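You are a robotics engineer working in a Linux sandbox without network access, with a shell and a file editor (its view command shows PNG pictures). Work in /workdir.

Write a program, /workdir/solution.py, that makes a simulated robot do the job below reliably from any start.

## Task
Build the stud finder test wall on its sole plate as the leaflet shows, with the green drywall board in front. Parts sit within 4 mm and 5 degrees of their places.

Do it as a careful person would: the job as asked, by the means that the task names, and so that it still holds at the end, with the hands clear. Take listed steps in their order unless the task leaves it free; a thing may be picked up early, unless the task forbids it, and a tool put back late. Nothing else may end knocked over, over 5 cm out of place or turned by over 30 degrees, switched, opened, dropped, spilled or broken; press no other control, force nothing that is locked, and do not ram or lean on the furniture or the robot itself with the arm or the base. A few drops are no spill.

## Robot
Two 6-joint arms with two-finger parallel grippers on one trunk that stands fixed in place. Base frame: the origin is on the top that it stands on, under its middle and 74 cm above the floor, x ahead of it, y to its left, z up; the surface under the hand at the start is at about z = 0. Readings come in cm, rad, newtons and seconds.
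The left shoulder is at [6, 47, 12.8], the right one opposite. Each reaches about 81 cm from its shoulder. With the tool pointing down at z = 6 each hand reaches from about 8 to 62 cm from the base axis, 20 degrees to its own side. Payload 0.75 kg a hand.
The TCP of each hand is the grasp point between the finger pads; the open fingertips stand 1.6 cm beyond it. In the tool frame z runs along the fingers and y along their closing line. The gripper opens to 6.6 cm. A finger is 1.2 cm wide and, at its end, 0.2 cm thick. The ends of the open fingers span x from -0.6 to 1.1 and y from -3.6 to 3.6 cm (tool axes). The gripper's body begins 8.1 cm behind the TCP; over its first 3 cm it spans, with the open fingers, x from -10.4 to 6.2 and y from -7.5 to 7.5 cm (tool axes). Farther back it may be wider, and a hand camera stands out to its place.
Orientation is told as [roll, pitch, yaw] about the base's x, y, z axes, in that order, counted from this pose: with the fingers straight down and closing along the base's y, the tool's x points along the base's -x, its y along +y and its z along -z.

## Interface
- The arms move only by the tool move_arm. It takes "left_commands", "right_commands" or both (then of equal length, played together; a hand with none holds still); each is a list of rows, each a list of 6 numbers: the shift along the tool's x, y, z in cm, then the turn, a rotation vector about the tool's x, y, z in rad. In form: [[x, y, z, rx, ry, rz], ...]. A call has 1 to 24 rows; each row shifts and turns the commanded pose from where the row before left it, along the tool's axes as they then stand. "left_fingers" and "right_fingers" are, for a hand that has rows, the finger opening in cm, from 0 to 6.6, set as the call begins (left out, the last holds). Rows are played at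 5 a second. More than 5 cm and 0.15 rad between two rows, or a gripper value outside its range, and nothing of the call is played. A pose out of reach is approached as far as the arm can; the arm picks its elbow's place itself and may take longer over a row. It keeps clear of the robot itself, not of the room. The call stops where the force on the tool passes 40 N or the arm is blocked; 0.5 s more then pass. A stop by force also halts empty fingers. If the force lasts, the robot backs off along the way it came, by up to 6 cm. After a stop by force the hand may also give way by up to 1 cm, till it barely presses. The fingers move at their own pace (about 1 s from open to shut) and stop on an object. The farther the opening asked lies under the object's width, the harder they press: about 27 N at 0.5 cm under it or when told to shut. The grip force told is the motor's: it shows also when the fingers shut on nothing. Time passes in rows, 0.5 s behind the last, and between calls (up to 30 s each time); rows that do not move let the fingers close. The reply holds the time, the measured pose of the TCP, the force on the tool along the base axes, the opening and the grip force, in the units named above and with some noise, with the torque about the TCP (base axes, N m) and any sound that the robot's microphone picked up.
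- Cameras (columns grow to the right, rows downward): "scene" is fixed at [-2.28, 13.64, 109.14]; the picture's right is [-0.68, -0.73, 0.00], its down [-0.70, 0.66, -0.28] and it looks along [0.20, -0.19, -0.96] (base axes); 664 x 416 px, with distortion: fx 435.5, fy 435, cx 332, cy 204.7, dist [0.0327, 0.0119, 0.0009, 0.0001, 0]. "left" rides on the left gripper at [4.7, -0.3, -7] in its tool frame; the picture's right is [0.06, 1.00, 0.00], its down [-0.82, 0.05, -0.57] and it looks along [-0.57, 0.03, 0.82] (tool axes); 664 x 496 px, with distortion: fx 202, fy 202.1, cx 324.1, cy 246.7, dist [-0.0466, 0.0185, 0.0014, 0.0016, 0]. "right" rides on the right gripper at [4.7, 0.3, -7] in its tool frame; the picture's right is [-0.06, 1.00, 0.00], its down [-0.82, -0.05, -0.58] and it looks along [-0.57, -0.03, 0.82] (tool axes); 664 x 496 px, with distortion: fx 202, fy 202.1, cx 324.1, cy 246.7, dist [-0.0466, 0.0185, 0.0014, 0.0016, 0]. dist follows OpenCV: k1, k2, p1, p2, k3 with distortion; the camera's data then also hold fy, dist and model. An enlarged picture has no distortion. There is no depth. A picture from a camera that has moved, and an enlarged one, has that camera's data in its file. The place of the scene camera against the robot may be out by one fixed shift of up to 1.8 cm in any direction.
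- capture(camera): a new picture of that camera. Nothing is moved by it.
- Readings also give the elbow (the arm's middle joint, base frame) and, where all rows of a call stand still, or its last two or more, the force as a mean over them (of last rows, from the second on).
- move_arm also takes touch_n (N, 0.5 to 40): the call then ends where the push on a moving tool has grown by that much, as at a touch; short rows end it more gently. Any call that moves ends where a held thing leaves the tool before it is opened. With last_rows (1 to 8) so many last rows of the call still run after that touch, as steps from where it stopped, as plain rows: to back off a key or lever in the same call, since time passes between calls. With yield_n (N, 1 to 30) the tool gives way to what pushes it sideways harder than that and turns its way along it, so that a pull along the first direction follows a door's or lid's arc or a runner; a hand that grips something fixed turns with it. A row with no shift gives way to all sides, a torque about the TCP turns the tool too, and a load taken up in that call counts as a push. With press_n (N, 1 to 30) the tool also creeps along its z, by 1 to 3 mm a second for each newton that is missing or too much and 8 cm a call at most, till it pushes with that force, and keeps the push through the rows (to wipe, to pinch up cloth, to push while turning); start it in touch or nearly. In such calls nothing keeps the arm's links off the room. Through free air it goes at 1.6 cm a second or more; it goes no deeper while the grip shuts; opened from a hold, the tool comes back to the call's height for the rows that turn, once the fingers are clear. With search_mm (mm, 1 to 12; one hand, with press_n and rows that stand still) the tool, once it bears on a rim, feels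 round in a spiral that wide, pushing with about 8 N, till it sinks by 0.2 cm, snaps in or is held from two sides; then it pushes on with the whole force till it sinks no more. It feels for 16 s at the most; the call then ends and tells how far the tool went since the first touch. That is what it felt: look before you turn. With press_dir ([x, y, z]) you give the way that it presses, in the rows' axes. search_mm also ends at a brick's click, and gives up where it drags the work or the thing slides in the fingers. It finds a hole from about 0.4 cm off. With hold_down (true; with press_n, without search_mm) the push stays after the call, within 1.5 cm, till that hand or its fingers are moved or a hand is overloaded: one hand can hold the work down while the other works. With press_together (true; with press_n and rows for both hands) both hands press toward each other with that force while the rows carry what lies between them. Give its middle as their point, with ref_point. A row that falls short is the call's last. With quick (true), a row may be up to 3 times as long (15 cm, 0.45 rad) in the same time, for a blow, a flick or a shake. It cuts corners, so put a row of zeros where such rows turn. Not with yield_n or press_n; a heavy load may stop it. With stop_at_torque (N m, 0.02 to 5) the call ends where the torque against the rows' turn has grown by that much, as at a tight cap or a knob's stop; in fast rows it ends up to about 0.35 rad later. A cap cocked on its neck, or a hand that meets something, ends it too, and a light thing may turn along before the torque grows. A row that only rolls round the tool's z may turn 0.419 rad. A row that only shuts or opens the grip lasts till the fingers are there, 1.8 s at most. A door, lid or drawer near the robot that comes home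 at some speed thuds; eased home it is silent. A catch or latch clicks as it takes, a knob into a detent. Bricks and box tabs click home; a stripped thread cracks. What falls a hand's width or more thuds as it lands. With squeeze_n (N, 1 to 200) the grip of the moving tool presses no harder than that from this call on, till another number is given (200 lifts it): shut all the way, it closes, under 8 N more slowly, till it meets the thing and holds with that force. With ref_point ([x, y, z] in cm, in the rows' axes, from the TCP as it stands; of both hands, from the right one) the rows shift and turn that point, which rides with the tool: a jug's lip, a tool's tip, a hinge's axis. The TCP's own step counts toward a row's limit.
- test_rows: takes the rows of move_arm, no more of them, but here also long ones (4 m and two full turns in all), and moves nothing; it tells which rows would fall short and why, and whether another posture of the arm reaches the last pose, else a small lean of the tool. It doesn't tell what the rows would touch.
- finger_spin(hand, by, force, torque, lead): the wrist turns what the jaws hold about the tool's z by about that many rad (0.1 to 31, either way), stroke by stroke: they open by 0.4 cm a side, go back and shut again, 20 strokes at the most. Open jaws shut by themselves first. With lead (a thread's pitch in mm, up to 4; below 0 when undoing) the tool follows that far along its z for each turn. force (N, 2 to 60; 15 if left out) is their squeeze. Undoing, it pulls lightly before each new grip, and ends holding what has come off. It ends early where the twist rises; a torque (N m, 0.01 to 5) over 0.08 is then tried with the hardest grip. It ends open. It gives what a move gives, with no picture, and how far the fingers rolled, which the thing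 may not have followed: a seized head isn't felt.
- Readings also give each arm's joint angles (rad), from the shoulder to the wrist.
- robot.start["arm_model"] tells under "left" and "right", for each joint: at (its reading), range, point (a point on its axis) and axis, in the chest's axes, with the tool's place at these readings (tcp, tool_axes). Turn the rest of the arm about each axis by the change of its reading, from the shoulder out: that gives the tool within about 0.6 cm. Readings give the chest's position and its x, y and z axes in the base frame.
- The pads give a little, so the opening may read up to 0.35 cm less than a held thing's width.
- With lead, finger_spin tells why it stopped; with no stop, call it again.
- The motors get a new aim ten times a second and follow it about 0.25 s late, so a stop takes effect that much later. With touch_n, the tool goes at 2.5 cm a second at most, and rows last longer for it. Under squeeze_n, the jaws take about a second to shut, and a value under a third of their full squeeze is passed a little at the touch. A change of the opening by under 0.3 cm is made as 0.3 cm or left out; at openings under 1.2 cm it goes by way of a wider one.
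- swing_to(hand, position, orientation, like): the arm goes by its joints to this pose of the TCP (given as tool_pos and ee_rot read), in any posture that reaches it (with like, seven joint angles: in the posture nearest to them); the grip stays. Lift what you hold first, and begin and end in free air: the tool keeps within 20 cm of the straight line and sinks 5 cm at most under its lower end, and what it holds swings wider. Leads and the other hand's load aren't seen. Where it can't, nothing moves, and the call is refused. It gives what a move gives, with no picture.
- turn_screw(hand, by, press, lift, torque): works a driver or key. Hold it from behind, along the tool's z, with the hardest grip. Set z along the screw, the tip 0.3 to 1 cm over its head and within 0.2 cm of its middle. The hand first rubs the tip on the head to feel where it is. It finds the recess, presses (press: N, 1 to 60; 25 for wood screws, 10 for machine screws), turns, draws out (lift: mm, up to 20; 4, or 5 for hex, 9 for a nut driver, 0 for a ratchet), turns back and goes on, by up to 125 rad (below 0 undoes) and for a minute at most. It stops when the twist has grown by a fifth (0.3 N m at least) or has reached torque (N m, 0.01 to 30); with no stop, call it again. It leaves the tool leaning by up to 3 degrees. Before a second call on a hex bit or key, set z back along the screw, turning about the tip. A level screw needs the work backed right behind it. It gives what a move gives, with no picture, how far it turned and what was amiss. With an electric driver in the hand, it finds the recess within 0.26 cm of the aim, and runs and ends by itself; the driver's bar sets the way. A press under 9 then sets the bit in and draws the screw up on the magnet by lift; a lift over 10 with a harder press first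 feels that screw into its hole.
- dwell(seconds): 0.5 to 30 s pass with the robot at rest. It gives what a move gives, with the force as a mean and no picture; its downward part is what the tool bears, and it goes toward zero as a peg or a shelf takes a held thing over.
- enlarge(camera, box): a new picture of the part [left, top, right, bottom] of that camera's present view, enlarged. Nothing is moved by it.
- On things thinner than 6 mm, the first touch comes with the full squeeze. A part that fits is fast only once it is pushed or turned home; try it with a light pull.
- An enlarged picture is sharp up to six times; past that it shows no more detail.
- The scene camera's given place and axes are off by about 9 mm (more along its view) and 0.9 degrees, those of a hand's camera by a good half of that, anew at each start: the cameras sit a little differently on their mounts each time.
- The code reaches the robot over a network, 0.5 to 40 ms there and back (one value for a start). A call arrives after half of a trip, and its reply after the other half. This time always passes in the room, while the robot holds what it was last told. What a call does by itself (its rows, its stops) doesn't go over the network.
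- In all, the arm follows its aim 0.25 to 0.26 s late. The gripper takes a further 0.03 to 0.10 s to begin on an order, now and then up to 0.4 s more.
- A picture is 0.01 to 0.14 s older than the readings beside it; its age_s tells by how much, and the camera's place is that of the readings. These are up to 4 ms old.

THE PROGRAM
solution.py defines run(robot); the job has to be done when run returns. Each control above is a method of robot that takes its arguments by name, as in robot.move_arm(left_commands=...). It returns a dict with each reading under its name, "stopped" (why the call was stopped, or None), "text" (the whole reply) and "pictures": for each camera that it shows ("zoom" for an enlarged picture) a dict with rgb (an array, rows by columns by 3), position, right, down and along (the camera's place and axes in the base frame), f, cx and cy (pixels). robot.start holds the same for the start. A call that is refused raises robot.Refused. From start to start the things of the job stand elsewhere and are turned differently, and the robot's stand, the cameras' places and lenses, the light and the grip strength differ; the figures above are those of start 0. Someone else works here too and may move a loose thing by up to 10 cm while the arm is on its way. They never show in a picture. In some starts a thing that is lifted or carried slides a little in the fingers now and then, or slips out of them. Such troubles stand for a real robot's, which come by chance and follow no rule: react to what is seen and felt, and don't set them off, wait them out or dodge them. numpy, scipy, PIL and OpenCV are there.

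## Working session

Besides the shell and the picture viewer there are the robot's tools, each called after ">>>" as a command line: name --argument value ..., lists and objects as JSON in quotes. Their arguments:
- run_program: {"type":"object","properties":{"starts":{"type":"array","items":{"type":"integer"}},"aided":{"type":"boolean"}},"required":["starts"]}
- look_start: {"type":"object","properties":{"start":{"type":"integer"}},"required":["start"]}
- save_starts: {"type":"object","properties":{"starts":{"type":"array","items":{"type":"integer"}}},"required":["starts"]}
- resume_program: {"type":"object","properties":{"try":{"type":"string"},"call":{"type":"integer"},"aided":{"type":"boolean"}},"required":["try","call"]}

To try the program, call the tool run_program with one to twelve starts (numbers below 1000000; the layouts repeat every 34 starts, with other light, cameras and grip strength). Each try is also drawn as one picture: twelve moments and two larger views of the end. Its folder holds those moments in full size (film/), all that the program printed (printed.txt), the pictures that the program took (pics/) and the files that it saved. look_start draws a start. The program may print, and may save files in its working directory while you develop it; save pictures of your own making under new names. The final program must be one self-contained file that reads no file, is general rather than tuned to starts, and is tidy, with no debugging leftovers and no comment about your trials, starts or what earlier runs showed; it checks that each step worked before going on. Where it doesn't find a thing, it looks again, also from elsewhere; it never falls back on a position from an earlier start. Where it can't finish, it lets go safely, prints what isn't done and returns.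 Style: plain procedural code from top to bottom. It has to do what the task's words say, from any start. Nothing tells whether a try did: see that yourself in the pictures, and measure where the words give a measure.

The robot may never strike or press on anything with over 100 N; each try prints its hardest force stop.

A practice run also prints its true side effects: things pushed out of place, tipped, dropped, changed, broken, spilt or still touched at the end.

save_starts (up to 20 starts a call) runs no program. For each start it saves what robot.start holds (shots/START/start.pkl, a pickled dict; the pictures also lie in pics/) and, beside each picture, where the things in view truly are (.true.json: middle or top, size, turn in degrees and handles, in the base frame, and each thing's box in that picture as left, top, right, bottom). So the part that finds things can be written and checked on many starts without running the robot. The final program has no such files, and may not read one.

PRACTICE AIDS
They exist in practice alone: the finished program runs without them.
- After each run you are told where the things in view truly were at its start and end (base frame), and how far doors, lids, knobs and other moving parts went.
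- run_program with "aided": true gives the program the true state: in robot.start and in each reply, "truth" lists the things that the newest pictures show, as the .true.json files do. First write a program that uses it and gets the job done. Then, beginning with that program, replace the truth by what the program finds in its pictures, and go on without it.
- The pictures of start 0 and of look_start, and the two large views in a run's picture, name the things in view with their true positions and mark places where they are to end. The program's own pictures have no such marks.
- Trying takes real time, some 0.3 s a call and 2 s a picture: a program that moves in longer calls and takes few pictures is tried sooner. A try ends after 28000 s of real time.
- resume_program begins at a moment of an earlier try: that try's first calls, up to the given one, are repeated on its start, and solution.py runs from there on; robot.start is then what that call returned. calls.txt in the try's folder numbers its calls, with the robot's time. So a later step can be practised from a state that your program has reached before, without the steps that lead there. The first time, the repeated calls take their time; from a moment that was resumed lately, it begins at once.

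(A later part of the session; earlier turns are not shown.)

```bash
cd /workdir && wc -l src/*.py dev/*.py && cat dev/build.sh && cat src/10_head.py src/20_shapes.py
```

```text
   135 src/10_head.py
   165 src/20_shapes.py
   282 src/30_vision.py
   242 src/40_arms.py
   140 src/50_paths.py
   274 src/60_seeing.py
   182 src/70_planning.py
   355 src/80_job.py
    13 dev/a1.py
    25 dev/a2.py
    15 dev/a3.py
    17 dev/a4.py
    15 dev/a5.py
    30 dev/base.py
    21 dev/col.py
    20 dev/cov1.py
   106 dev/debug.py
   100 dev/ef.py
    45 dev/f1.py
    18 dev/kin.py
    14 dev/lay.py
    56 dev/lib.py
    29 dev/mk1.py
    25 dev/mock.py
    14 dev/mont.py
     6 dev/mv1.py
    23 dev/pl1.py
    13 dev/pl2.py
    15 dev/plot.py
    16 dev/rs.py
    25 dev/rw.py
    18 dev/s1.py
    15 dev/se1.py
    15 dev/se2.py
     8 dev/st1.py
     9 dev/st2.py
    17 dev/sv.py
     7 dev/t1.py
    24 dev/t2.py
    31 dev/t3.py
    17 dev/t4.py
    18 dev/t5.py
     6 dev/t6.py
     8 dev/v1.py
    20 dev/vis0.py
     9 dev/w1.py
     7 dev/w2.py
    16 dev/x_self.py
    14 dev/x_step.py
    10 dev/x_survey.py
  2705 total
#!/bin/bash
# usage: build.sh [extra files appended]
cd /workdir; python - "$@" <<'X'
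import glob,sys,ast
s="\n\n\n".join(open(f).read().strip("\n") for f in sorted(glob.glob("src/*.py"))+sys.argv[1:])+"\n"
ast.parse(s); open("solution.py","w").write(s)
X
python -m pyflakes solution.py 2>/dev/null; true
"""Build the stud finder test wall on its sole plate.

The parts are found by matching edge models in the hand cameras' pictures.  The sole plate is
screwed down, so each picture of it also tells how far that arm's readings are from the truth.
Lengths are in cm, angles in rad, and poses are 4 x 4 matrices in the robot's base frame.
"""
import contextlib
import functools
import itertools

import cv2
import numpy as np
from scipy.spatial.transform import Rotation

DEG = np.pi / 180
HANDS = ("left", "right")
SIDE = {"left": 1, "right": -1}
OTHER = {"left": "right", "right": "left"}

# The arms: link lengths, the crook of the upper arm, and each joint's range and friction.
SHOULDERS = {"left": (6, 47, 12.8), "right": (6, -47, 12.8)}
UPPER_ARM, FOREARM, WRIST, CROOK = 30.585, 30.0, 19.97, 0.196
LOWEST = np.array([-2.4, -1.7, CROOK + 0.16, -2.2, 0.22, -2.95])
HIGHEST = np.array([2.4, 1.17, 2.95, 2.2, 2.12, 2.95])
FRICTION = np.array([0.25, 0.55, 0.34, 0.0, 0.0, 0.12]) * DEG
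DOWN = np.diag([-1.0, 1.0, -1.0, 1.0])
PAD = np.array([0.38, 0.0, 0.9])
WIDE_OPEN = 6.6

# The room at either side of the robot's middle, and of the sole plate in the middle of its bench.
ELBOW_ROOM, BENCH = 60.5, 73

# The kit.  The sole plate's x runs from the copper end to the blue end, and its y to the back.
SOLE_TOP, FLOOR = 3.2, 1.2
STUD_X, SHOULDER_Z, SLOT_Y = 10.8, 11.3, 3.2
COPPER_X, WHITE_X, BLUE_X = -5.4, 3.8, 7.4

# Heights above its seat at which a part meets an opening, and the height at which it is let go.
GATES = {"stud": (2.0,), "plate": (2.0,), "pipe": (13.1, 2.0), "board": (2.0,)}
RELEASE = {"stud": 0.0, "plate": 0.0, "pipe": 0.7, "board": 1.3}
OVERHEAD = 18.5

# How closely a part is lined up over an opening, and how far past the rim it is then aimed.
AIM = {"stud": 0.07, "plate": 0.13, "pipe": 0.035, "board": 0.09}
PRESS = {"stud": 0.7, "plate": 0.7, "pipe": 0.55, "board": 0.65}

# How far off the pose of a part may be: in the fingers (tool frame), newly set down, and seated.
GRIP_SPREAD = np.array([0.3, 0.06, 0.3, 1 * DEG, 4 * DEG, 1 * DEG])
SEAT_SPREAD = np.array([0.15, 0.15, 0.4, 2 * DEG, 2 * DEG, 1 * DEG])
WALL_SPREAD = np.array([0.05, 0.05, 0.02, 0.3 * DEG, 0.3 * DEG, 0.3 * DEG])

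# Rounds of places from which to look over the table: degrees inward, radius, height and lean.
ROUNDS = ([(75, 26, 33, -2), (55, 22, 34, 8), (28, 31, 34, 6), (-5, 17, 33, 0), (22, 20, 34, 3)],
          [(88, 20, 32, 0), (62, 36, 32, 8), (40, 38, 32, 8), (8, 28, 33, 0), (45, 14, 33, 0)],
          [(70, 14, 31, 0), (50, 29, 30, 0), (15, 12, 31, 0), (-20, 13, 31, 0)])

# Colours as log(red / green) and log(blue / green), then the spread of each.
COLOURS = {
    "pine": (0.225, -0.345, 0.06, 0.11),
    "steel": (0.0, 0.0, 0.05, 0.05),
    "copper": (0.6, -0.66, 0.13, 0.24),
    "white": (0.045, -0.055, 0.045, 0.055),
    "blue": (-0.38, 0.44, 0.22, 0.17),
    "plywood": (0.345, -0.46, 0.07, 0.12),
    "green": (-0.085, -0.14, 0.04, 0.05),
}


class Trouble(Exception):
    """A step did not go as planned."""


# ---------------------------------------------------------------- poses

def pose(rotation=np.eye(3), position=(0, 0, 0)):
    T = np.eye(4)
    T[:3, :3], T[:3, 3] = rotation, position
    return T


def turn(*vector):
    return cv2.Rodrigues(np.array(vector, float))[0]


def shift(*position):
    return pose(position=position)


def spin(axis, angle):
    """Turns about the x, y or z axis (0, 1, 2) by each of the angles."""
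    T = np.zeros(np.shape(angle) + (4, 4)) + np.eye(4)
    a, b = (axis + 1) % 3, (axis + 2) % 3
    T[..., a, a] = T[..., b, b] = np.cos(angle)
    T[..., a, b], T[..., b, a] = -np.sin(angle), np.sin(angle)
    return T


def flat(x, y, z, yaw):
    return pose(turn(0, 0, yaw), (x, y, z))


def twist(v):
    return pose(turn(*v[3:]), v[:3])


def untwist(T):
    return np.r_[T[:3, 3], Rotation.from_matrix(T[:3, :3]).as_rotvec()]


def inverse(T):
    return pose(T[:3, :3].T, -T[:3, :3].T @ T[:3, 3])


def apply(T, points):
    if T.ndim == 2:
        return np.asarray(points, float) @ T[:3, :3].T + T[:3, 3]
    return np.asarray(points, float) @ np.swapaxes(T[..., :3, :3], -1, -2) + T[..., None, :3, 3]


def raised(T, height):
    return shift(0, 0, height) @ T


def unit(v):
    return v / (np.linalg.norm(v, axis=-1, keepdims=True) + 1e-12)


def yaw_of(T):
    return np.arctan2(T[1, 0], T[0, 0])


def wrap(angle):
    return (angle + np.pi) % (2 * np.pi) - np.pi


# ---------------------------------------------------------------- shapes
# A shape has "edges", "skin" (points on its surface, with normals) and solid "boxes" (middle and
# half size).  An edge sample is a row: point, tangent, the normals of the two faces that meet
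# there, a radius (for a pipe's outline) and a flag for edges that are darker on their left.

def line(a, b, normal, other, step, dark=0, radius=0.0):
    a, b = np.array(a, float), np.array(b, float)
    length = np.linalg.norm(b - a)
    count = max(2, round(length / step))
    margin = min(0.12 / length, 0.2)
    along = margin + (1 - 2 * margin) * (np.arange(count) + 0.5) / count
    rest = np.r_[(b - a) / length, normal, other, radius, dark]
    return np.c_[a + np.outer(along, b - a), np.tile(rest, (count, 1))]


def outline(corners, step):
    """A dark patch or a pocket's rim; its corners run anticlockwise as seen from outside."""
    corners = np.array(corners, float)
    normal = unit(np.cross(corners[1] - corners[0], corners[2] - corners[1]))
    return np.vstack([line(corners[i - 1], corners[i], normal, normal, step, 1) for i in range(4)])


def rectangle(x, y, z, length, width):
    return np.array([(x + a * length / 2, y + b * width / 2, z)
                     for a, b in ((-1, -1), (1, -1), (1, 1), (-1, 1))])


def ring(x, z, radius, facing, hole=False):
    angle = np.arange(20) * np.pi / 10
    out = np.c_[np.cos(angle), np.sin(angle), 0 * angle]
    normal = np.tile((0, 0, facing), (len(angle), 1))
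    return np.c_[radius * out + (x, 0, z), np.cross((0, 0, 1), out), normal,
                 normal if hole else out, 0 * angle, 0 * angle + hole]


def block(low, high, step, rims=(-1, 1)):
    """Edges of the solid between two level rectangles, with the rims at its bottom and top."""
    sides = [unit(np.cross(low[i] - low[i - 1], high[i] - low[i])) for i in range(4)]
    edges = [line(low[i], high[i], sides[i], sides[(i + 1) % 4], step) for i in range(4)]
    for facing in rims:
        rim = high if facing > 0 else low
        edges += [line(rim[i - 1], rim[i], (0, 0, facing), sides[i], min(step, 0.7))
                  for i in range(4)]
    return np.vstack(edges)


def cuboid(length, width, bottom, top, step, rims=(-1, 1)):
    return block(rectangle(0, 0, bottom, length, width), rectangle(0, 0, top, length, width),
                 step, rims)


def box_skin(middle, half, counts):
    rows = []
    for axis, side in itertools.product(range(3), (-1, 1)):
        ticks = [[side] if i == axis else (2 * np.arange(n) + 1) / n - 1
                 for i, n in enumerate(counts)]
        rows += [np.r_[middle + np.multiply(half, p), side * np.eye(3)[axis]]
                 for p in itertools.product(*ticks)]
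    return np.array(rows)


def sole_shape():
    pockets = [(x, 0, 2.7, 3.9) for x in (-STUD_X, 0, STUD_X)]
    pockets += [(COPPER_X, 0, 1.88, 1.88), (WHITE_X, 0, 2.77, 2.77), (BLUE_X, 0, 1.88, 1.88)]
    pockets += [(0, y, 24.2, 1.04) for y in (-SLOT_Y, SLOT_Y)]
    edges = [outline(rectangle(x, y, SOLE_TOP, a, b), 0.7) for x, y, a, b in pockets]
    edges.append(outline(rectangle(0, 0, SOLE_TOP, 28, 10), 0.7) * np.r_[np.ones(13), 0])
    skin = [(x, y, SOLE_TOP, 0, 0, 1) for x in np.linspace(-13, 13, 10) for y in (-4.4, 4.4)]
    skin += [(x, 0, SOLE_TOP, 0, 0, 1) for x in (-13.2, -8.6, -7.4, -3.6, -2.3, 13.2)]
    return dict(kind="sole", colour="pine", edges=np.vstack(edges), skin=np.array(skin),
                boxes=[((0, 0, SOLE_TOP / 2), (14, 5, SOLE_TOP / 2))])


def stud_shape(colour):
    edges = [cuboid(2.6, 3.8, 0.24, SHOULDER_Z, 0.6), cuboid(1.6, 2.2, SHOULDER_Z, 12.9, 0.4, [1]),
             block(rectangle(0, 0, 12.9, 1.6, 2.2), rectangle(0, 0, 13.3, 1.12, 1.72), 0.4, [1])]
    body = ((0, 0, SHOULDER_Z / 2), (1.3, 1.9, SHOULDER_Z / 2))
    return dict(kind="stud", colour=colour, edges=np.vstack(edges),
                skin=box_skin(*body, (2, 2, 6)), boxes=[body, ((0, 0, 12.3), (0.8, 1.1, 0.6))])


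def plate_shape():
    edges = [cuboid(26, 4.6, 0, 1.8, 0.7)]
    edges += [outline(rectangle(x, 0, 1.8, 1.75, 2.38), 0.5) for x in (-STUD_X, 0, STUD_X)]
    edges += [ring(x, 1.8, radius, 1, hole=True)
              for x, radius in ((COPPER_X, 0.89), (WHITE_X, 1.345), (BLUE_X, 0.89))]
    skin = [(x, y, 1.8, 0, 0, 1) for x in np.linspace(-12.4, 12.4, 10) for y in (-1.8, 1.8)]
    skin += [(x, 0, 1.8, 0, 0, 1) for x in (-8.8, -7.5, -3.6, -2)]
    return dict(kind="plate", colour="pine", edges=np.vstack(edges), skin=np.array(skin),
                boxes=[((0, 0, 0.9), (13, 2.3, 0.9))])


def pipe_shape(colour, radius, bore):
    none = (0, 0, 0)
    edges = [line((0, 0, 0), (0, 0, 15.8), none, none, 0.6, 0, r) for r in (-radius, radius)]
    edges += [ring(0, 0, radius, -1), ring(0, 15.8, radius, 1), ring(0, 15.8, bore, 1, hole=True)]
    skin = [(0, 0, z, 0, 0, 0) for z in np.linspace(3.5, 14.5, 16)]
    return dict(kind="pipe", colour=colour, edges=np.vstack(edges), skin=np.array(skin),
                boxes=[((0, 0, 7.9), (radius, radius, 7.9))])


def board_shape(colour):
    edges = [cuboid(24, 0.9, 0.2, 12.8, 0.7),
             block(rectangle(0, 0, 12.8, 24, 0.9), rectangle(0, 0, 13, 23.7, 0.6), 0.7, [1])]
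    body = ((0, 0, 6.5), (12, 0.45, 6.5))
    return dict(kind="board", colour=colour, edges=np.vstack(edges),
                skin=box_skin(*body, (8, 1, 4)), boxes=[body])


def leaflet_shape():
    corners = np.array([(-21, -9.65, 0), (21, -9.65, 0), (21, 3.75, 26.5), (-21, 3.75, 26.5)])
    edges = outline(corners, 1.5) * np.r_[np.ones(13), 0]
    middle = corners.mean(0)
    skin = np.c_[middle + 0.96 * (edges[::2, :3] - middle), edges[::2, 6:9]]
    boxes = [((0, 0.253 * z, z + 1.1), (21, 9.65 - 0.253 * z, 1.1)) for z in np.arange(12) * 2.2]
    return dict(kind="leaflet", colour="white", edges=edges, skin=skin, boxes=boxes)


@functools.cache
def kit():
    """The shapes of the loose things."""
    return {"leaflet": leaflet_shape(), "top plate": plate_shape(),
            "drywall board": board_shape("green"), "plywood board": board_shape("plywood"),
            "pine stud 1": stud_shape("pine"), "pine stud 2": stud_shape("pine"),
            "copper pipe": pipe_shape("copper", 0.8, 0.68), "blue conduit": pipe_shape("blue", 0.8, 0.62),
            "white pipe": pipe_shape("white", 1.225, 1.0), "steel stud": stud_shape("steel")}


def solid(T, *spans):
    """A thing that is only an obstacle; each span is its x, y and z from and to."""
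    spans = np.reshape(spans, (-1, 3, 2))
    return dict(T=T, shape=dict(boxes=[(span.mean(1), np.ptp(span, axis=1) / 2) for span in spans]))


def hand_solid(T, opening):
    spans = [(-10.4, 6.2, -7.5, 7.5, -13, -8.1), (-3.3, 3.3, -3.3, 3.3, -23, -13),
             (3.9, 5.5, -1.1, 1.1, -8.1, -6.8)]
    for left, right, thick, back, front in ((-0.3, 1.1, 0.45, 0.5, 1.55), (-0.6, 1.4, 0.95, -1, 0.5),
                                            (-1, 1.8, 1.45, -2.5, -1), (-1.4, 2.2, 1.95, -4, -2.5),
                                            (-1.6, 2.2, 2.9, -6, -4), (-2, 2.6, 3.5, -8.1, -6)):
        spans += [(left, right, side * opening / 2, side * (opening / 2 + thick), back, front)
                  for side in (-1, 1)]
    return solid(T, *spans)


FINGER = dict(tip=(0.93, 0.0, 1.54), heel=(-0.17, 0.03, 1.52), outer=(0.92, 0.19, 1.54),
              knee=(2.18, 1.93, -3.96), inner=(-1.38, 0.19, -4.09))


def finger_points(opening, side):
    """Corners of a finger's outline in the tool frame."""
    return {name: np.array((x, side * (opening / 2 + y), z)) for name, (x, y, z) in FINGER.items()}


def fingers_shape(opening):
    edges, none = [], (0, 0, 0)
    for side in (-1, 1):
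        p = finger_points(opening, side)
        pieces = [(p["knee"], p["outer"], 0.25), (p["tip"], p["heel"], 0.12),
                  (p["heel"], p["inner"], 0.25),
                  (p["knee"] + (0, side * 1.0, 0), p["knee"] + (0, side * 0.2, 0), 0.15)]
        edges += [line(*(a, b)[::side], none, none, step, 1) for a, b, step in pieces]
    return dict(kind="fingers", edges=np.vstack(edges), boxes=[])
```

```bash
cd /workdir && cat src/30_vision.py
```

```text
# ---------------------------------------------------------------- pictures
# A view is a picture without distortion, with the pose of the hand that took it and that pose's
# covariance.  A thing is a dict with a "shape", a pose "T" and, while held, a "hand" and a "grip".

def new_view(picture, hand, T, cov, mount):
    lens = np.array([picture["f"], picture.get("fy", picture["f"]), picture["cx"], picture["cy"]])
    rgb = picture["rgb"].astype(np.float32)
    clear = np.ones(rgb.shape[:2], np.uint8)
    if "dist" in picture:
        K = np.array([[lens[0], 0, lens[2]], [0, lens[1], lens[3]], [0, 0, 1]])
        maps = cv2.initUndistortRectifyMap(K, np.array(picture["dist"], float), None, K,
                                           rgb.shape[1::-1], cv2.CV_32FC1)
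        rgb = cv2.remap(rgb, *maps, cv2.INTER_CUBIC, borderMode=cv2.BORDER_REPLICATE)
        clear = cv2.remap(clear, *maps, cv2.INTER_NEAREST)
    clear = cv2.erode(clear, np.ones((7, 7)), borderValue=0)
    image = cv2.GaussianBlur(rgb, (0, 0), 0.6)
    grain = np.median(np.abs(image[:, 2:] - image[:, :-2]))
    return dict(image=image, lens=lens, depth=np.float32(clear) * 500, grain=grain, hand=hand,
                T=T, prior=T, cov=cov, mount=mount, zoom=max(1, lens[0] / 300), maps={})


def camera_of(view):
    return view["T"] @ view["mount"]


def to_pixels(view, X):
    return X[..., :2] / np.maximum(X[..., 2:], 0.3) * view["lens"][:2] + view["lens"][2:]


def pixel_of(view, points):
    return to_pixels(view, apply(inverse(camera_of(view)), points))


def lookup(view, X):
    """Rows and columns of points in the camera's frame, and whether they are in clear view."""
    height, width = view["depth"].shape
    pixel = to_pixels(view, X) + 0.5
    col = np.clip(pixel[..., 0], 0, width - 1).astype(int)
    row = np.clip(pixel[..., 1], 0, height - 1).astype(int)
    return row, col, (X[..., 2] < view["depth"][row, col]) & (X[..., 2] > 1)


def mask_fingers(view, opening):
    for side in (-1, 1):
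        p = finger_points(opening, side)
        corners = [p["heel"], p["tip"], p["outer"], p["knee"], p["knee"] + (0, side * 15, 0),
                   (-2, side * 20, -7.5), (-2, p["inner"][1], -7.5), p["inner"]]
        polygon = np.int32(to_pixels(view, apply(inverse(view["mount"]), corners)))
        cv2.fillPoly(view["depth"], [polygon], 0)
        cv2.polylines(view["depth"], [polygon], True, 0, int(view["lens"][0] / 35))


def edge_points(edges, T):
    """Edge samples at poses T in the camera's frame: points, directions in the picture, shown."""
    R, origin = np.swapaxes(T[..., :3, :3], -1, -2), T[..., None, :3, 3]
    X, tangent = edges[:, :3] @ R + origin, edges[:, 3:6] @ R
    shown = ((edges[:, 6:9] @ R * X).sum(-1) <= 0) | ((edges[:, 9:12] @ R * X).sum(-1) <= 0)
    if edges[:, 12].any():
        side = np.cross(tangent, X)
        reach = np.maximum((side ** 2).sum(-1) - edges[:, 12] ** 2, 0.01)
        X = X + side * (edges[:, 12] / np.sqrt(reach))[..., None]
    return X, tangent[..., :2] * X[..., 2:] - X[..., :2] * tangent[..., 2:], shown


def solids(things, grow=0.0):
    """The boxes of things: the poses that take a point into each box's frame, and half sizes."""
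    boxes = [(shift(*np.negative(middle)) @ inverse(thing["T"]), np.add(half, grow))
             for thing in things for middle, half in thing["shape"]["boxes"]]
    return (np.array([box[0] for box in boxes]).reshape(-1, 4, 4),
            np.array([box[1] for box in boxes]).reshape(-1, 1, 3))


def first_hit(boxes, eye, points):
    """Where the ray from the eye to each point first meets a box, as a share of the way."""
    start = apply(boxes[0], eye[None])
    ray = apply(boxes[0], points) - start + 1e-9
    a, b = (-boxes[1] - start) / ray, (boxes[1] - start) / ray
    enter, leave = np.minimum(a, b).max(-1), np.maximum(a, b).min(-1)
    return np.where((enter < leave) & (leave > 0), enter, np.inf).min(0, initial=np.inf)


def hidden(boxes, eye, points):
    return first_hit(boxes, eye, points) < 1


def behind(view, things):
    """A copy of the view in which what lies behind the things no longer counts as in view."""
    height, width = view["depth"].shape
    pixels = np.stack(np.meshgrid(np.arange(1.5, width, 4), np.arange(1.5, height, 4)), -1)
    rays = np.dstack([(pixels - view["lens"][2:]) / view["lens"][:2], np.ones(pixels.shape[:2])])
    camera = camera_of(view)
    depth = first_hit(solids(things), camera[:3, 3], apply(camera, rays.reshape(-1, 3)))
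    depth = cv2.resize(np.float32(depth.clip(0, 500).reshape(rays.shape[:2])), (width, height),
                       interpolation=cv2.INTER_NEAREST)
    return dict(view, depth=np.minimum(view["depth"], depth + 1.0))


def edges_in_view(view, thing, others):
    """The edge samples that a view shows, their points and their directions in the picture."""
    camera, edges = camera_of(view), thing["shape"]["edges"]
    X, along, shown = edge_points(edges, inverse(camera) @ thing["T"])
    shown &= lookup(view, X)[2] & (np.linalg.norm(along, axis=1) > 0.08 * X[:, 2])
    points = apply(camera, X[shown])
    covered = hidden(solids(others, 0.03), camera[:3, 3], points)
    if thing["shape"]["kind"] != "pipe":
        covered |= hidden(solids([thing], -0.03), camera[:3, 3], points)
    shown[shown] = ~covered
    return edges[shown], X[shown], unit(along[shown])


def find_edges(view, thing, others, radius):
    """For each edge sample in view, up to three edges of the picture within radius pixels."""
    edges, X, along = edges_in_view(view, thing, others)
    if not len(edges):
        return None
    pixel = to_pixels(view, X)
    across = np.c_[-along[:, 1], along[:, 0]]
    steps = np.arange(-radius - 1, radius + 1.01, 0.5)
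    profile = 0
    for aside in (-2, -1, 0, 1, 2):
        spot = np.float32((pixel + aside * along)[:, None] + steps[:, None] * across[:, None])
        profile = profile + cv2.remap(view["image"], spot, None, cv2.INTER_LINEAR) / 5
    slope = profile[:, 2:] - profile[:, :-2]
    strength = np.sqrt((slope ** 2).mean(-1)) * ((edges[:, 13:] == 0) | (slope.sum(-1) > 0))
    before, peak, after = strength[:, :-2], strength[:, 1:-1], strength[:, 2:]
    floor = 0.8 + 0.6 * view["grain"]
    weight = (peak > before) * (peak >= after) * np.clip((peak - floor) / (peak + 3 * floor), 0, 1)
    place = steps[2:-2] + 0.25 * (before - after) / np.minimum(before - 2 * peak + after, -1e-6)
    best = np.argsort(-weight, axis=1)[:, :3]
    offset = np.take_along_axis(place, best, 1).clip(-radius, radius)
    return dict(edges=edges, across=across, place=(pixel * across).sum(1)[:, None] + offset,
                weight=np.take_along_axis(weight, best, 1))


def edge_errors(view, thing, found, scale):
    """Each sample's distance from its likeliest edge, its weight, its point and the gradient."""
    camera = camera_of(view)
    X = edge_points(found["edges"], inverse(camera) @ thing["T"])[0]
    error = (to_pixels(view, X) * found["across"]).sum(1)[:, None] - found["place"]
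    weight = found["weight"] / (1 + (error / scale) ** 2) ** 2
    best = (np.arange(len(X)), weight.argmax(1))
    slope = found["across"] * view["lens"][:2] / X[:, 2:]
    gradient = np.c_[slope, -(slope * X[:, :2]).sum(1) / X[:, 2]] @ camera[:3, :3].T
    return error[best], weight[best], apply(camera, X), gradient


def fit(views, things, spreads, radii, blockers=()):
    """Adjust the views' hands, and the things named in spreads, till the edges match.

    A spread gives the six standard deviations of a thing's pose: in its own frame, or in the
    tool's frame if it is held.  Each thing is given "seen" and "matched" counts of its samples.
    """
    holders = {view["hand"]: i for i, view in reversed(list(enumerate(views)))}
    slots = {name: len(views) + i for i, name in enumerate(spreads)}
    starts = [view["prior"] for view in views]
    starts += [things[name]["grip" if things[name].get("hand") else "T"] for name in spreads]
    priors = [np.linalg.inv(view["cov"]) for view in views]
    priors += [np.diag(1 / np.square(spread)) for spread in spreads.values()]
    x = np.zeros((len(starts), 6))
    x[:len(views)] = [untwist(inverse(view["prior"]) @ view["T"]) for view in views]

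    def update():
        for i, view in enumerate(views):
            view["T"] = starts[i] @ twist(x[i])
        for name, i in slots.items():
            if things[name].get("hand"):
                things[name]["grip"] = twist(x[i]) @ starts[i]
            else:
                things[name]["T"] = starts[i] @ twist(x[i])
        for thing in things.values():
            if thing.get("hand") in holders:
                thing["T"] = views[holders[thing["hand"]]]["T"] @ thing["grip"]

    update()
    for radius in radii:
        marks = []
        for (i, view), (name, thing) in itertools.product(enumerate(views), things.items()):
            others = [other for other in things.values() if other is not thing] + list(blockers)
            found = find_edges(view, thing, others, radius * view["zoom"])
            if found:
                marks.append((i, name, found))
        for scale in (0.6, 0.4, 0.3, 0.3):
            normal, pull = np.zeros((x.size, x.size)), np.zeros(x.size)
            for i, prior in enumerate(priors):
                normal[6 * i:6 * i + 6, 6 * i:6 * i + 6] = prior
                pull[6 * i:6 * i + 6] = prior @ x[i]
            for i, name, found in marks:
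                view, thing = views[i], things[name]
                error, weight, points, gradient = edge_errors(
                    view, thing, found, scale * radius * view["zoom"])
                movers = [(i, view["T"], -1)]
                pivot = thing["T"]
                if thing.get("hand") in holders:
                    pivot = views[holders[thing["hand"]]]["T"]
                    movers.append((holders[thing["hand"]], pivot, 1))
                if name in slots:
                    movers.append((slots[name], pivot, 1))
                J = np.zeros((len(error), x.size))
                for slot, frame, sign in movers:
                    g = sign * gradient @ frame[:3, :3]
                    J[:, 6 * slot:6 * slot + 6] += np.c_[g, np.cross(apply(inverse(frame), points), g)]
                weight = weight / view["zoom"]
                normal += J.T @ (J * weight[:, None])
                pull += J.T @ (weight * error)
            x -= np.linalg.solve(normal, pull).reshape(-1, 6)
            update()
    cov = np.linalg.inv(normal)
    for i, view in enumerate(views):
        view["fitted"] = cov[6 * i:6 * i + 6, 6 * i:6 * i + 6]
    for thing in things.values():
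        thing["seen"] = thing["matched"] = 0
    for i, name, found in marks:
        error, weight = edge_errors(views[i], things[name], found, 1.0)[:2]
        things[name]["seen"] += len(error)
        things[name]["matched"] += np.sum((weight > 0.02) & (abs(error) < 0.8 * views[i]["zoom"]))


def edge_map(view, slack):
    """For each of eight directions, how near each pixel is to an edge that runs that way."""
    if slack not in view["maps"]:
        image = cv2.GaussianBlur(view["image"], (0, 0), 0.8)
        dx, dy = (np.int16(10 * cv2.Sobel(image, cv2.CV_32F, *d)) for d in ((1, 0), (0, 1)))
        floor = 50 + 35 * view["grain"]
        ridge = cv2.Canny(dx, dy, floor, 1.6 * floor, L2gradient=True) > 0
        channel = (np.float32(dx) ** 2 + np.float32(dy) ** 2).argmax(-1)[..., None]
        angle = np.arctan2(np.take_along_axis(dx, channel, 2), -np.take_along_axis(dy, channel, 2))
        layers = []
        for k in range(8):
            chosen = ridge & (np.cos(2 * angle[..., 0] - k * np.pi / 4) > np.cos(44 * DEG))
            distance = cv2.distanceTransform(np.uint8(~chosen), cv2.DIST_L2, 3)
            near = np.exp(-0.5 * (np.minimum(distance, 50) / slack) ** 2)
            layers.append(near - 0.6 * cv2.GaussianBlur(near, (0, 0), 4 * slack) - 0.25)
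        view["maps"][slack] = np.array(layers)
    return view["maps"][slack]


def colour_map(view, colour):
    """How well each pixel matches a colour, with the grey table taken as neutral."""
    if colour not in view["maps"]:
        level = np.log(view["image"].clip(0) + 4)
        tint = level[..., ::2] - level[..., 1:2]
        plain = (abs(tint) < 0.22).all(-1) & (view["depth"] > 0) & (level[..., 1] > 3.8)
        if plain.sum() > 2000:
            tint = tint - np.median(tint[plain], axis=0)
        miss = (tint - COLOURS[colour][:2]) / COLOURS[colour][2:]
        view["maps"][colour] = np.exp(-0.25 * (miss ** 2).sum(-1)) - 0.5
    return view["maps"][colour]


def scores(views, shape, poses, slack, samples=110):
    """How well the views agree with the shape lying at each of the poses."""
    edges = shape["edges"][::max(1, len(shape["edges"]) // samples)]
    total = np.zeros(len(poses))
    for view, first in itertools.product(views, range(0, len(poses), 4000)):
        T = inverse(camera_of(view)) @ poses[first:first + 4000]
        X, along, shown = edge_points(edges, T)
        row, col, clear = lookup(view, X)
        way = np.rint(np.arctan2(along[..., 1], along[..., 0]) * 8 / np.pi).astype(int) % 8
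        score = (edge_map(view, slack)[way, row, col] * (shown & clear)).sum(1) / max(1, len(edges))
        if "skin" in shape:
            R = np.swapaxes(T[:, :3, :3], 1, 2)
            X = shape["skin"][:, :3] @ R + T[:, None, :3, 3]
            row, col, clear = lookup(view, X)
            clear &= (shape["skin"][:, 3:] @ R * X).sum(-1) <= 0
            match = colour_map(view, shape["colour"])[row, col]
            score += (np.minimum(match, 0.15) * clear).sum(1) / len(shape["skin"])
        total[first:first + 4000] += score
    return total


def grid(turned, xs, ys, zs=(0,)):
    """Each of some poses at each of a grid of shifts."""
    shifts = np.array(list(itertools.product(xs, ys, zs)))
    poses = np.repeat(np.array(turned)[None], len(shifts), axis=0)
    poses[..., :3, 3] += shifts[:, None]
    return poses.reshape(-1, 4, 4)


def ticks(reach, step):
    return np.arange(-int(reach / step), int(reach / step) + 1) * step
```

```bash
cd /workdir && cat src/40_arms.py src/50_paths.py
```

```text
# ---------------------------------------------------------------- arms
# An arm is a dict with its joint readings "q" and the joints last commanded, "aim".  Its "errors"
# lead from the readings to the truth: a twist of the base, a lasting offset and a passing slack
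# for each joint, and a twist of the tool.  They are estimated by a Kalman filter.

SLACK = np.array([0.25, 0.3, 0.3, 0.35, 0.35, 0.35]) * DEG


def new_arm(hand):
    spread = np.r_[1.8, 1.8, 0.3, np.array([0.3, 0.3, 2.0, 0.8, 0.8, 1.0, 3.0, 2.5, 2.5]) * DEG, SLACK,
                   0.15, 0.1, 0.2, np.full(3, 0.6 * DEG)]
    return dict(hand=hand, errors=np.zeros(24), cov=np.diag(spread ** 2), q=None, aim=None,
                play=np.zeros(6), in_step=False)


def links(hand, q):
    """Poses of the upper arm, the forearm and the tool at joint angles q."""
    upper = shift(*SHOULDERS[hand]) @ spin(2, q[..., 0]) @ spin(1, q[..., 1] + CROOK)
    fore = upper @ shift(0, 0, UPPER_ARM) @ spin(1, q[..., 2] - CROOK)
    wrist = fore @ shift(0, 0, FOREARM) @ spin(2, q[..., 3]) @ spin(1, q[..., 4])
    return upper, fore, wrist @ spin(2, q[..., 5]) @ shift(0, 0, WRIST)


def solve(hand, T):
    """Joint angles, with the elbow up, that put the tool at T."""
    x, y, z = np.moveaxis(T[..., :3, 3] - WRIST * T[..., :3, 2] - SHOULDERS[hand], -1, 0)
    waist, reach = np.arctan2(y, x), np.sqrt(x * x + y * y + z * z)
    upper, fore = (np.arccos(z / reach) + sign * np.arccos(
        np.clip((a * a + reach ** 2 - b * b) / (2 * a * reach), -1, 1))
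        for sign, a, b in ((-1, UPPER_ARM, FOREARM), (1, FOREARM, UPPER_ARM)))
    W = spin(1, -fore) @ spin(2, -waist) @ T
    return np.stack([waist, upper - CROOK, fore - upper + CROOK, np.arctan2(W[..., 1, 2], W[..., 0, 2]),
                     np.arccos(W[..., 2, 2].clip(-1, 1)), np.arctan2(W[..., 2, 1], -W[..., 2, 0])], -1)


def true_links(arm, q, errors=None):
    errors = arm["errors"] if errors is None else errors
    upper, fore, tool = links(arm["hand"], q + errors[6:12] + errors[12:18])
    base = twist(errors[:6])
    return base @ upper, base @ fore, base @ tool @ twist(errors[18:])


def tool_of(arm):
    return true_links(arm, arm["q"])[2]


def joints_for(arm, T):
    """The readings at which the tool truly is at T; not a number where it cannot get there."""
    errors = arm["errors"]
    true = solve(arm["hand"], inverse(twist(errors[:6])) @ T @ inverse(twist(errors[18:])))
    q = true - errors[6:12] - errors[12:18]
    within = ((q > LOWEST) & (q < HIGHEST)).all(-1) & (true[..., 2] > LOWEST[2])
    return np.where(within[..., None], q, np.nan)


def droop(q):
    """How far the arm's weight pulls each joint past its aim."""
    upper, fore = np.sin(q[..., 1] + CROOK), np.sin(q[..., 1] + q[..., 2])
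    none = 0 * upper
    return np.stack([none, 0.8 * upper + 0.65 * fore, 0.6 * fore, none, none, none], -1) * DEG


def take_reading(arm, q):
    """Note new readings; the further the joints went, the less of their old slack is left."""
    if arm["q"] is not None:
        kept = np.exp(-np.abs(q - arm["q"]).sum() / 1.2)
        arm["errors"][12:18] *= kept
        arm["cov"][12:18] *= kept
        arm["cov"][:, 12:18] *= kept
        arm["cov"][12:18, 12:18] += np.diag((1 - kept ** 2) * SLACK ** 2)
    arm["q"] = q


def sensitivity(arm, q):
    """How the tool's true pose at q changes with each of the arm's errors."""
    back = inverse(true_links(arm, q)[2])
    return np.array([untwist(back @ true_links(arm, q, arm["errors"] + 1e-5 * e)[2]) / 1e-5
                     for e in np.eye(24)]).T


def expect(arm, view):
    """Give a view the pose at which the arm's errors put it, and that pose's covariance."""
    view["slopes"] = sensitivity(arm, view["q"])
    view["T"] = view["prior"] = true_links(arm, view["q"])[2]
    view["cov"] = view["slopes"] @ arm["cov"] @ view["slopes"].T
    view["cov"] += np.diag(np.square([0.01] * 3 + [0.03 * DEG] * 3))


def learn(arm, view):
    """Correct the arm's errors by what the fit of a view has shown."""
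    gain = arm["cov"] @ view["slopes"].T @ np.linalg.inv(view["cov"])
    arm["errors"] += gain @ untwist(inverse(view["prior"]) @ view["T"])
    arm["cov"] -= gain @ (view["cov"] - view["fitted"]) @ gain.T
    arm["cov"] = (arm["cov"] + arm["cov"].T) / 2
    arm["cov"][12:18, 12:18] += np.eye(6) * (0.06 * DEG) ** 2
    for _ in range(2):
        arm["errors"] += gain @ untwist(inverse(true_links(arm, view["q"])[2]) @ view["T"])


def arm_solids(arm, q=None, opening=None):
    upper, fore, tool = true_links(arm, arm["q"] if q is None else q)
    return [solid(upper, (-8, 3, -4.5, 4.5, -3, UPPER_ARM + 3)),
            solid(fore, (-3.3, 3.3, -3.5, 3.5, -3, FOREARM + 2)),
            hand_solid(tool, arm["opening"] if opening is None else opening)]


# ---------------------------------------------------------------- moving
# The world is a dict with the "robot", its "arms" and the "things" that have been found.

def ask(world, control, **arguments):
    try:
        return getattr(world["robot"], control)(**arguments)
    except world["robot"].Refused as refusal:
        raise Trouble(f"{control} was refused: {refusal}")


def read_tool(reply, hand):
    rotation = Rotation.from_euler("xyz", reply[hand + "_ee_rot"]).as_matrix()
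    return pose(rotation, reply[hand + "_tool_pos"]) @ DOWN


def note(world, reply):
    for hand, arm in world["arms"].items():
        take_reading(arm, solve(hand, read_tool(reply, hand)))
        arm["opening"] = reply[hand + "_opening"]
    for thing in world["things"].values():
        if thing.get("hand"):
            thing["T"] = tool_of(world["arms"][thing["hand"]]) @ thing["grip"]


def play(world, hand, aims, opening=None):
    """Send the hand through a list of joint aims."""
    arm = world["arms"][hand]
    poses = links(hand, np.vstack([arm["aim"], aims]))[2]
    rows = [untwist(inverse(a) @ b).tolist() for a, b in zip(poses, poses[1:])]
    fingers = {} if opening is None else {hand + "_fingers": float(opening)}
    lag = arm["aim"] - arm["q"]
    for first in range(0, len(rows), 24):
        reply = ask(world, "move_arm", **{hand + "_commands": rows[first:first + 24]}, **fingers)
        note(world, reply)
        if reply["stopped"]:
            arm.update(aim=arm["q"] - droop(arm["q"]), play=np.zeros(6), in_step=False)
            raise Trouble(f"the {hand} arm was stopped: {reply['stopped']}")
        arm["aim"] = np.array(aims[first:first + 24][-1])
    arm["play"] = np.clip(arm["play"] + arm["aim"] - arm["q"] - lag, -FRICTION, FRICTION)
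    for name, thing in world["things"].items():
        if thing.get("hand") and world["arms"][thing["hand"]]["opening"] < thing["width"] - 0.45:
            del thing["hand"]
            raise Trouble(f"the {name} slipped out of the fingers")


def rest(world, hand, rows=1, opening=None):
    play(world, hand, [world["arms"][hand]["aim"]] * rows, opening)


def swing(world, hand, q):
    """Go by the joints to a pose nearby, which sets the command afresh."""
    T = links(hand, q)[2]
    angles = Rotation.from_matrix((T @ DOWN)[:3, :3]).as_euler("xyz")
    reply = ask(world, "swing_to", hand=hand, position=T[:3, 3].tolist(), orientation=angles.tolist())
    note(world, reply)
    world["arms"][hand].update(aim=q, play=np.zeros(6), in_step=not reply["stopped"])


def pace(hand, path, step):
    """Aims along a path of joint angles, about step cm apart, that start and stop gently."""
    places = links(hand, path)[2][:, :3, 3]
    lengths = np.maximum(np.linalg.norm(np.diff(places, axis=0), axis=1),
                         32 * np.abs(np.diff(path, axis=0)).sum(1) / 1.4)
    along = np.r_[0, np.cumsum(lengths + 1e-9)]
    count = int(along[-1] / step + 1.9 * min(1, along[-1] / step)) + 1
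    speed = np.minimum(np.minimum(np.arange(count), np.arange(count)[::-1]) + 1, 3)
    marks = along[-1] * np.cumsum(speed) / speed.sum()
    return np.stack([np.interp(marks, along, joint) for joint in path.T], 1)


def between(A, B, count):
    """Poses on the straight way from A to B."""
    move = untwist(inverse(A) @ B)
    return np.array([A @ twist(move * share) for share in np.linspace(0, 1, count)])


def follow(world, hand, path, step):
    """Take the joints along a path.  Each is first taken through its dead band, and none sets out
    far ahead of where it is, so that whatever is in the way is only pressed lightly."""
    arm = world["arms"][hand]
    if np.isnan(path).any():
        raise Trouble(f"the {hand} arm cannot reach")
    way = path[-1] - arm["q"]
    lead = np.where(abs(way) > 0.07 * DEG, np.sign(way) * FRICTION - arm["play"], 0)
    most = FRICTION + 0.8 * DEG
    lead = np.clip(arm["aim"] + lead - arm["q"] + droop(arm["q"]), -most, most)
    aims = pace(hand, np.vstack([arm["q"], path]), step)
    aims = aims - droop(aims) + lead
    play(world, hand, np.vstack([aims, aims[-1]]))


def glide(world, hand, T, step=1.0):
    """Move the tool straight to T."""
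    arm = world["arms"][hand]
    follow(world, hand, joints_for(arm, between(tool_of(arm), T, 8)[1:]), step)


def nod(arm, q, points, depth):
    """Joints that lower points on the tool by the shoulder alone, which strays least from its line."""
    point = apply(true_links(arm, q)[2], points).mean(0)
    return q + np.eye(6)[1] * depth / np.linalg.norm(point[:2] - SHOULDERS[arm["hand"]][:2])


def trim(arm, T, points):
    """Joints that bring points on the tool near to where T puts them, without bending the wrist,
    which only moves in jerks."""
    def error(q):
        tool = true_links(arm, q)[2]
        return np.r_[(apply(tool, points) - apply(T, points)).ravel(), 2 * untwist(inverse(T) @ tool)[3:]]

    smooth = np.eye(6)[[0, 1, 2, 5]]
    slopes = np.array([error(arm["q"] + 1e-4 * joint) - error(arm["q"]) for joint in smooth]).T / 1e-4
    return arm["q"] - np.linalg.lstsq(slopes, error(arm["q"]), rcond=None)[0] @ smooth


def miss(arm, q, T, points):
    """How far points on the tool are from where T puts them: sideways and in height."""
    error = apply(true_links(arm, q)[2], points) - apply(T, points)
    return np.array([np.linalg.norm(error[:, :2], axis=1).max(), abs(error[:, 2]).max()])


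def settle(world, hand, T, sideways, height, points=(PAD,), tries=5, step=1.5):
    """Go to T, and correct till the points are that near; the demand eases with each try."""
    arm = world["arms"][hand]
    for attempt in range(tries):
        allowed, off = np.array([sideways, height]) * (1 + attempt / tries), miss(arm, arm["q"], T, points)
        if (off < allowed).all():
            return
        q = trim(arm, T, points)
        askew = np.linalg.norm(untwist(inverse(T) @ true_links(arm, q)[2])[3:])
        if off.max() < 1.2 and askew < 1.2 * DEG and (miss(arm, q, T, points) < 0.6 * allowed).all():
            follow(world, hand, q[None], step)
        else:
            glide(world, hand, T, step)


# ---------------------------------------------------------------- paths

def surface(boxes, spacing):
    """Points on the faces of boxes."""
    points = []
    for middle, half in boxes:
        marks = [np.linspace(-1, 1, int(np.ceil(2 * abs(h) / spacing)) + 1) for h in half]
        lattice = np.array(list(itertools.product(*marks)))
        points.append(middle + lattice[(abs(lattice) == 1).any(1)] * half)
    return np.vstack(points)


def room(world):
    """The table, and apart from it the robot's stands and a wall at either side of the bench."""
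    sole = world["things"].get("sole plate")
    left, right = (side * max(ELBOW_ROOM, BENCH + side * sole["T"][1, 3] if sole else 0)
                   for side in (1, -1))
    return [solid(np.eye(4), (-99, 99, -99, 99, -99, 0)),
            solid(np.eye(4), (-99, 99, left, 199, 0, 99), (-99, 99, -199, right, 0, 99),
                  (-6, 6, -6, 6, 0, 7), (-16, 3, -3, 3, 0, 60), (-25, 3, -10, 10, 50, 80),
                  (-12, 16, 37, 57, 0, 2.5), (-12, 16, -57, -37, 0, 2.5),
                  (-8, 11.5, 41.5, 52.5, 0, 16), (-8, 11.5, -52.5, -41.5, 0, 16))]


def obstacles(world, hand, without=(), more=()):
    """Boxes for the room, the other arm, and the things that this hand does not hold."""
    things = [thing for name, thing in world["things"].items()
              if name not in without and thing.get("hand") != hand]
    return solids(things + room(world) + arm_solids(world["arms"][OTHER[hand]]) + list(more))


def outline_of_hand(world, hand, opening):
    """Points on the hand and on what it holds, in the tool frame."""
    points = [surface(hand_solid(None, opening)["shape"]["boxes"], 2.4)]
    points += [apply(thing["grip"], surface(thing["shape"]["boxes"], 2.0))
               for thing in world["things"].values() if thing.get("hand") == hand]
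    return np.vstack(points)


def distances(boxes, points):
    """The distance of each point from the nearest of the boxes; below zero within one."""
    middle = (points.min(0) + points.max(0)) / 2
    away = np.linalg.norm(np.maximum(abs(apply(boxes[0], middle[None])) - boxes[1], 0), axis=-1)[:, 0]
    near = away <= max(away.min(), np.linalg.norm(points - middle, axis=1).max() + 9)
    outside = abs(apply(boxes[0][near], points)) - boxes[1][near]
    return (np.linalg.norm(np.maximum(outside, 0), axis=-1) + np.minimum(outside.max(-1), 0)).min(0)


def clearance(arm, q, points, boxes):
    """The gap between the boxes and the arm with the points on its hand, at readings q."""
    upper, fore, tool = true_links(arm, q)
    bones = np.vstack([apply(upper, [(-2, 0, z) for z in (16, 21, 26, 31)]),
                       apply(fore, [(0, 0, z) for z in range(4, 31, 4)])])
    return min(distances(boxes, apply(tool, points)).min(), distances(boxes, bones).min() - 4)


def bearings(hand, T):
    """A tool pose as azimuth, radius and height about the shoulder, then yaw, lean and tilt."""
    x, y = T[:2, 3] - SHOULDERS[hand][:2]
    yaw, pitch, tilt = Rotation.from_matrix((T @ DOWN)[:3, :3]).as_euler("ZYX")
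    azimuth = np.arctan2(y, x)
    return np.array([azimuth, np.hypot(x, y), T[2, 3], wrap(yaw - azimuth), -pitch, tilt])


def from_bearings(hand, u):
    azimuth, radius, height, yaw, lean, tilt = np.moveaxis(np.asarray(u, float), -1, 0)
    T = spin(2, azimuth + yaw) @ spin(1, -lean) @ spin(0, tilt) @ DOWN
    T[..., :3, 3] = np.stack([radius * np.cos(azimuth), radius * np.sin(azimuth), height], -1)
    T[..., :2, 3] += SHOULDERS[hand][:2]
    return T


def span(a, b):
    return np.linalg.norm((b - a) * (45, 1, 1, 12, 15, 15), axis=-1)


def route(world, hand, goal, opening, gap):
    """Legs of joint angles that take the tool to a goal which has at least that gap around it."""
    arm = world["arms"][hand]
    boxes, points = obstacles(world, hand), outline_of_hand(world, hand, opening)
    ends = np.array([bearings(hand, tool_of(arm)), bearings(hand, goal)])
    end_joints = [arm["q"], joints_for(arm, goal)]
    if np.isnan(end_joints[1]).any():
        raise Trouble(f"the {hand} arm cannot reach")
    end_gaps = np.array([clearance(arm, q, points, boxes) for q in end_joints])
    if end_gaps[1] < gap:
        raise Trouble(f"no room for the {hand} arm")

    def leg(a, b, margin):
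        """The joints from a to b, if the gaps on the way keep to the margin or widen towards it."""
        u = np.linspace(a, b, int(span(a, b) / 2) + 3)
        path = joints_for(arm, from_bearings(hand, u))
        path[span(u, ends[0]) < 1e-6] = arm["q"]
        if np.isnan(path[[0, -1]]).any():
            return None
        if not (abs(np.diff(path, axis=0)) < 0.3).all():
            path = np.linspace(path[0], path[-1], len(u))
        needed = np.minimum(margin, (end_gaps - 0.25 + 0.07 * margin * span(u[:, None], ends)).min(1))
        order = np.argsort(np.arange(len(u)) * 0.618 % 1)
        return path if all(clearance(arm, path[i], points, boxes) >= needed[i] for i in order) else None

    random = np.random.default_rng(0)
    for margin in (4.0, 2.5, 1.2):
        direct = leg(*ends, margin)
        if direct is not None:
            return [direct]
        vias = []
        for end, far in (ends, ends[::-1]):
            tries = end + random.uniform((-0.35, -18, -2, -0.3, 0, 0), (0.35, 4, 24, 0.3, 0, 0), (70, 6))
            tries[::2] = end + (tries[::2] - end) * (0.1, 0.6, 1, 0, 0, 0)
            tries = sorted(tries, key=lambda via: span(end, via) + span(via, far))
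            vias.append([end] + [via for via in tries if leg(end, via, margin) is not None][:24])
        ways = [[ends[0], a, b, ends[1]] for a, b in itertools.product(*vias)]
        for way in sorted(ways, key=lambda way: span(np.array(way[1:]), np.array(way[:-1])).sum()):
            if leg(way[1], way[2], margin) is not None:
                legs = [leg(a, b, margin) for a, b in zip(way, way[1:]) if span(a, b) > 1e-6]
                if all(path is not None for path in legs):
                    return legs
    raise Trouble(f"no free way for the {hand} arm")


def travel(world, hand, goal, opening=None, gap=-0.5):
    arm = world["arms"][hand]
    legs = route(world, hand, goal, max(arm["opening"], opening or 0), gap)
    if not arm["in_step"]:
        swing(world, hand, arm["q"] - droop(arm["q"]))
    for path in legs:
        aims = pace(hand, np.vstack([arm["aim"], path[1:] - droop(path[1:])]), 3.6)
        play(world, hand, np.vstack([aims] + [aims[-1]] * 2 * (path is legs[-1])), opening)


def station(hand, inward, radius, height, lean):
    """A pose with the hand turned inward, by that many degrees, from straight ahead."""
    return from_bearings(hand, (-SIDE[hand] * inward * DEG, radius, height, 0, lean * DEG, 0))


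def park(world, hand):
    travel(world, hand, station(hand, 22, 20, 34, 3), WIDE_OPEN)
```

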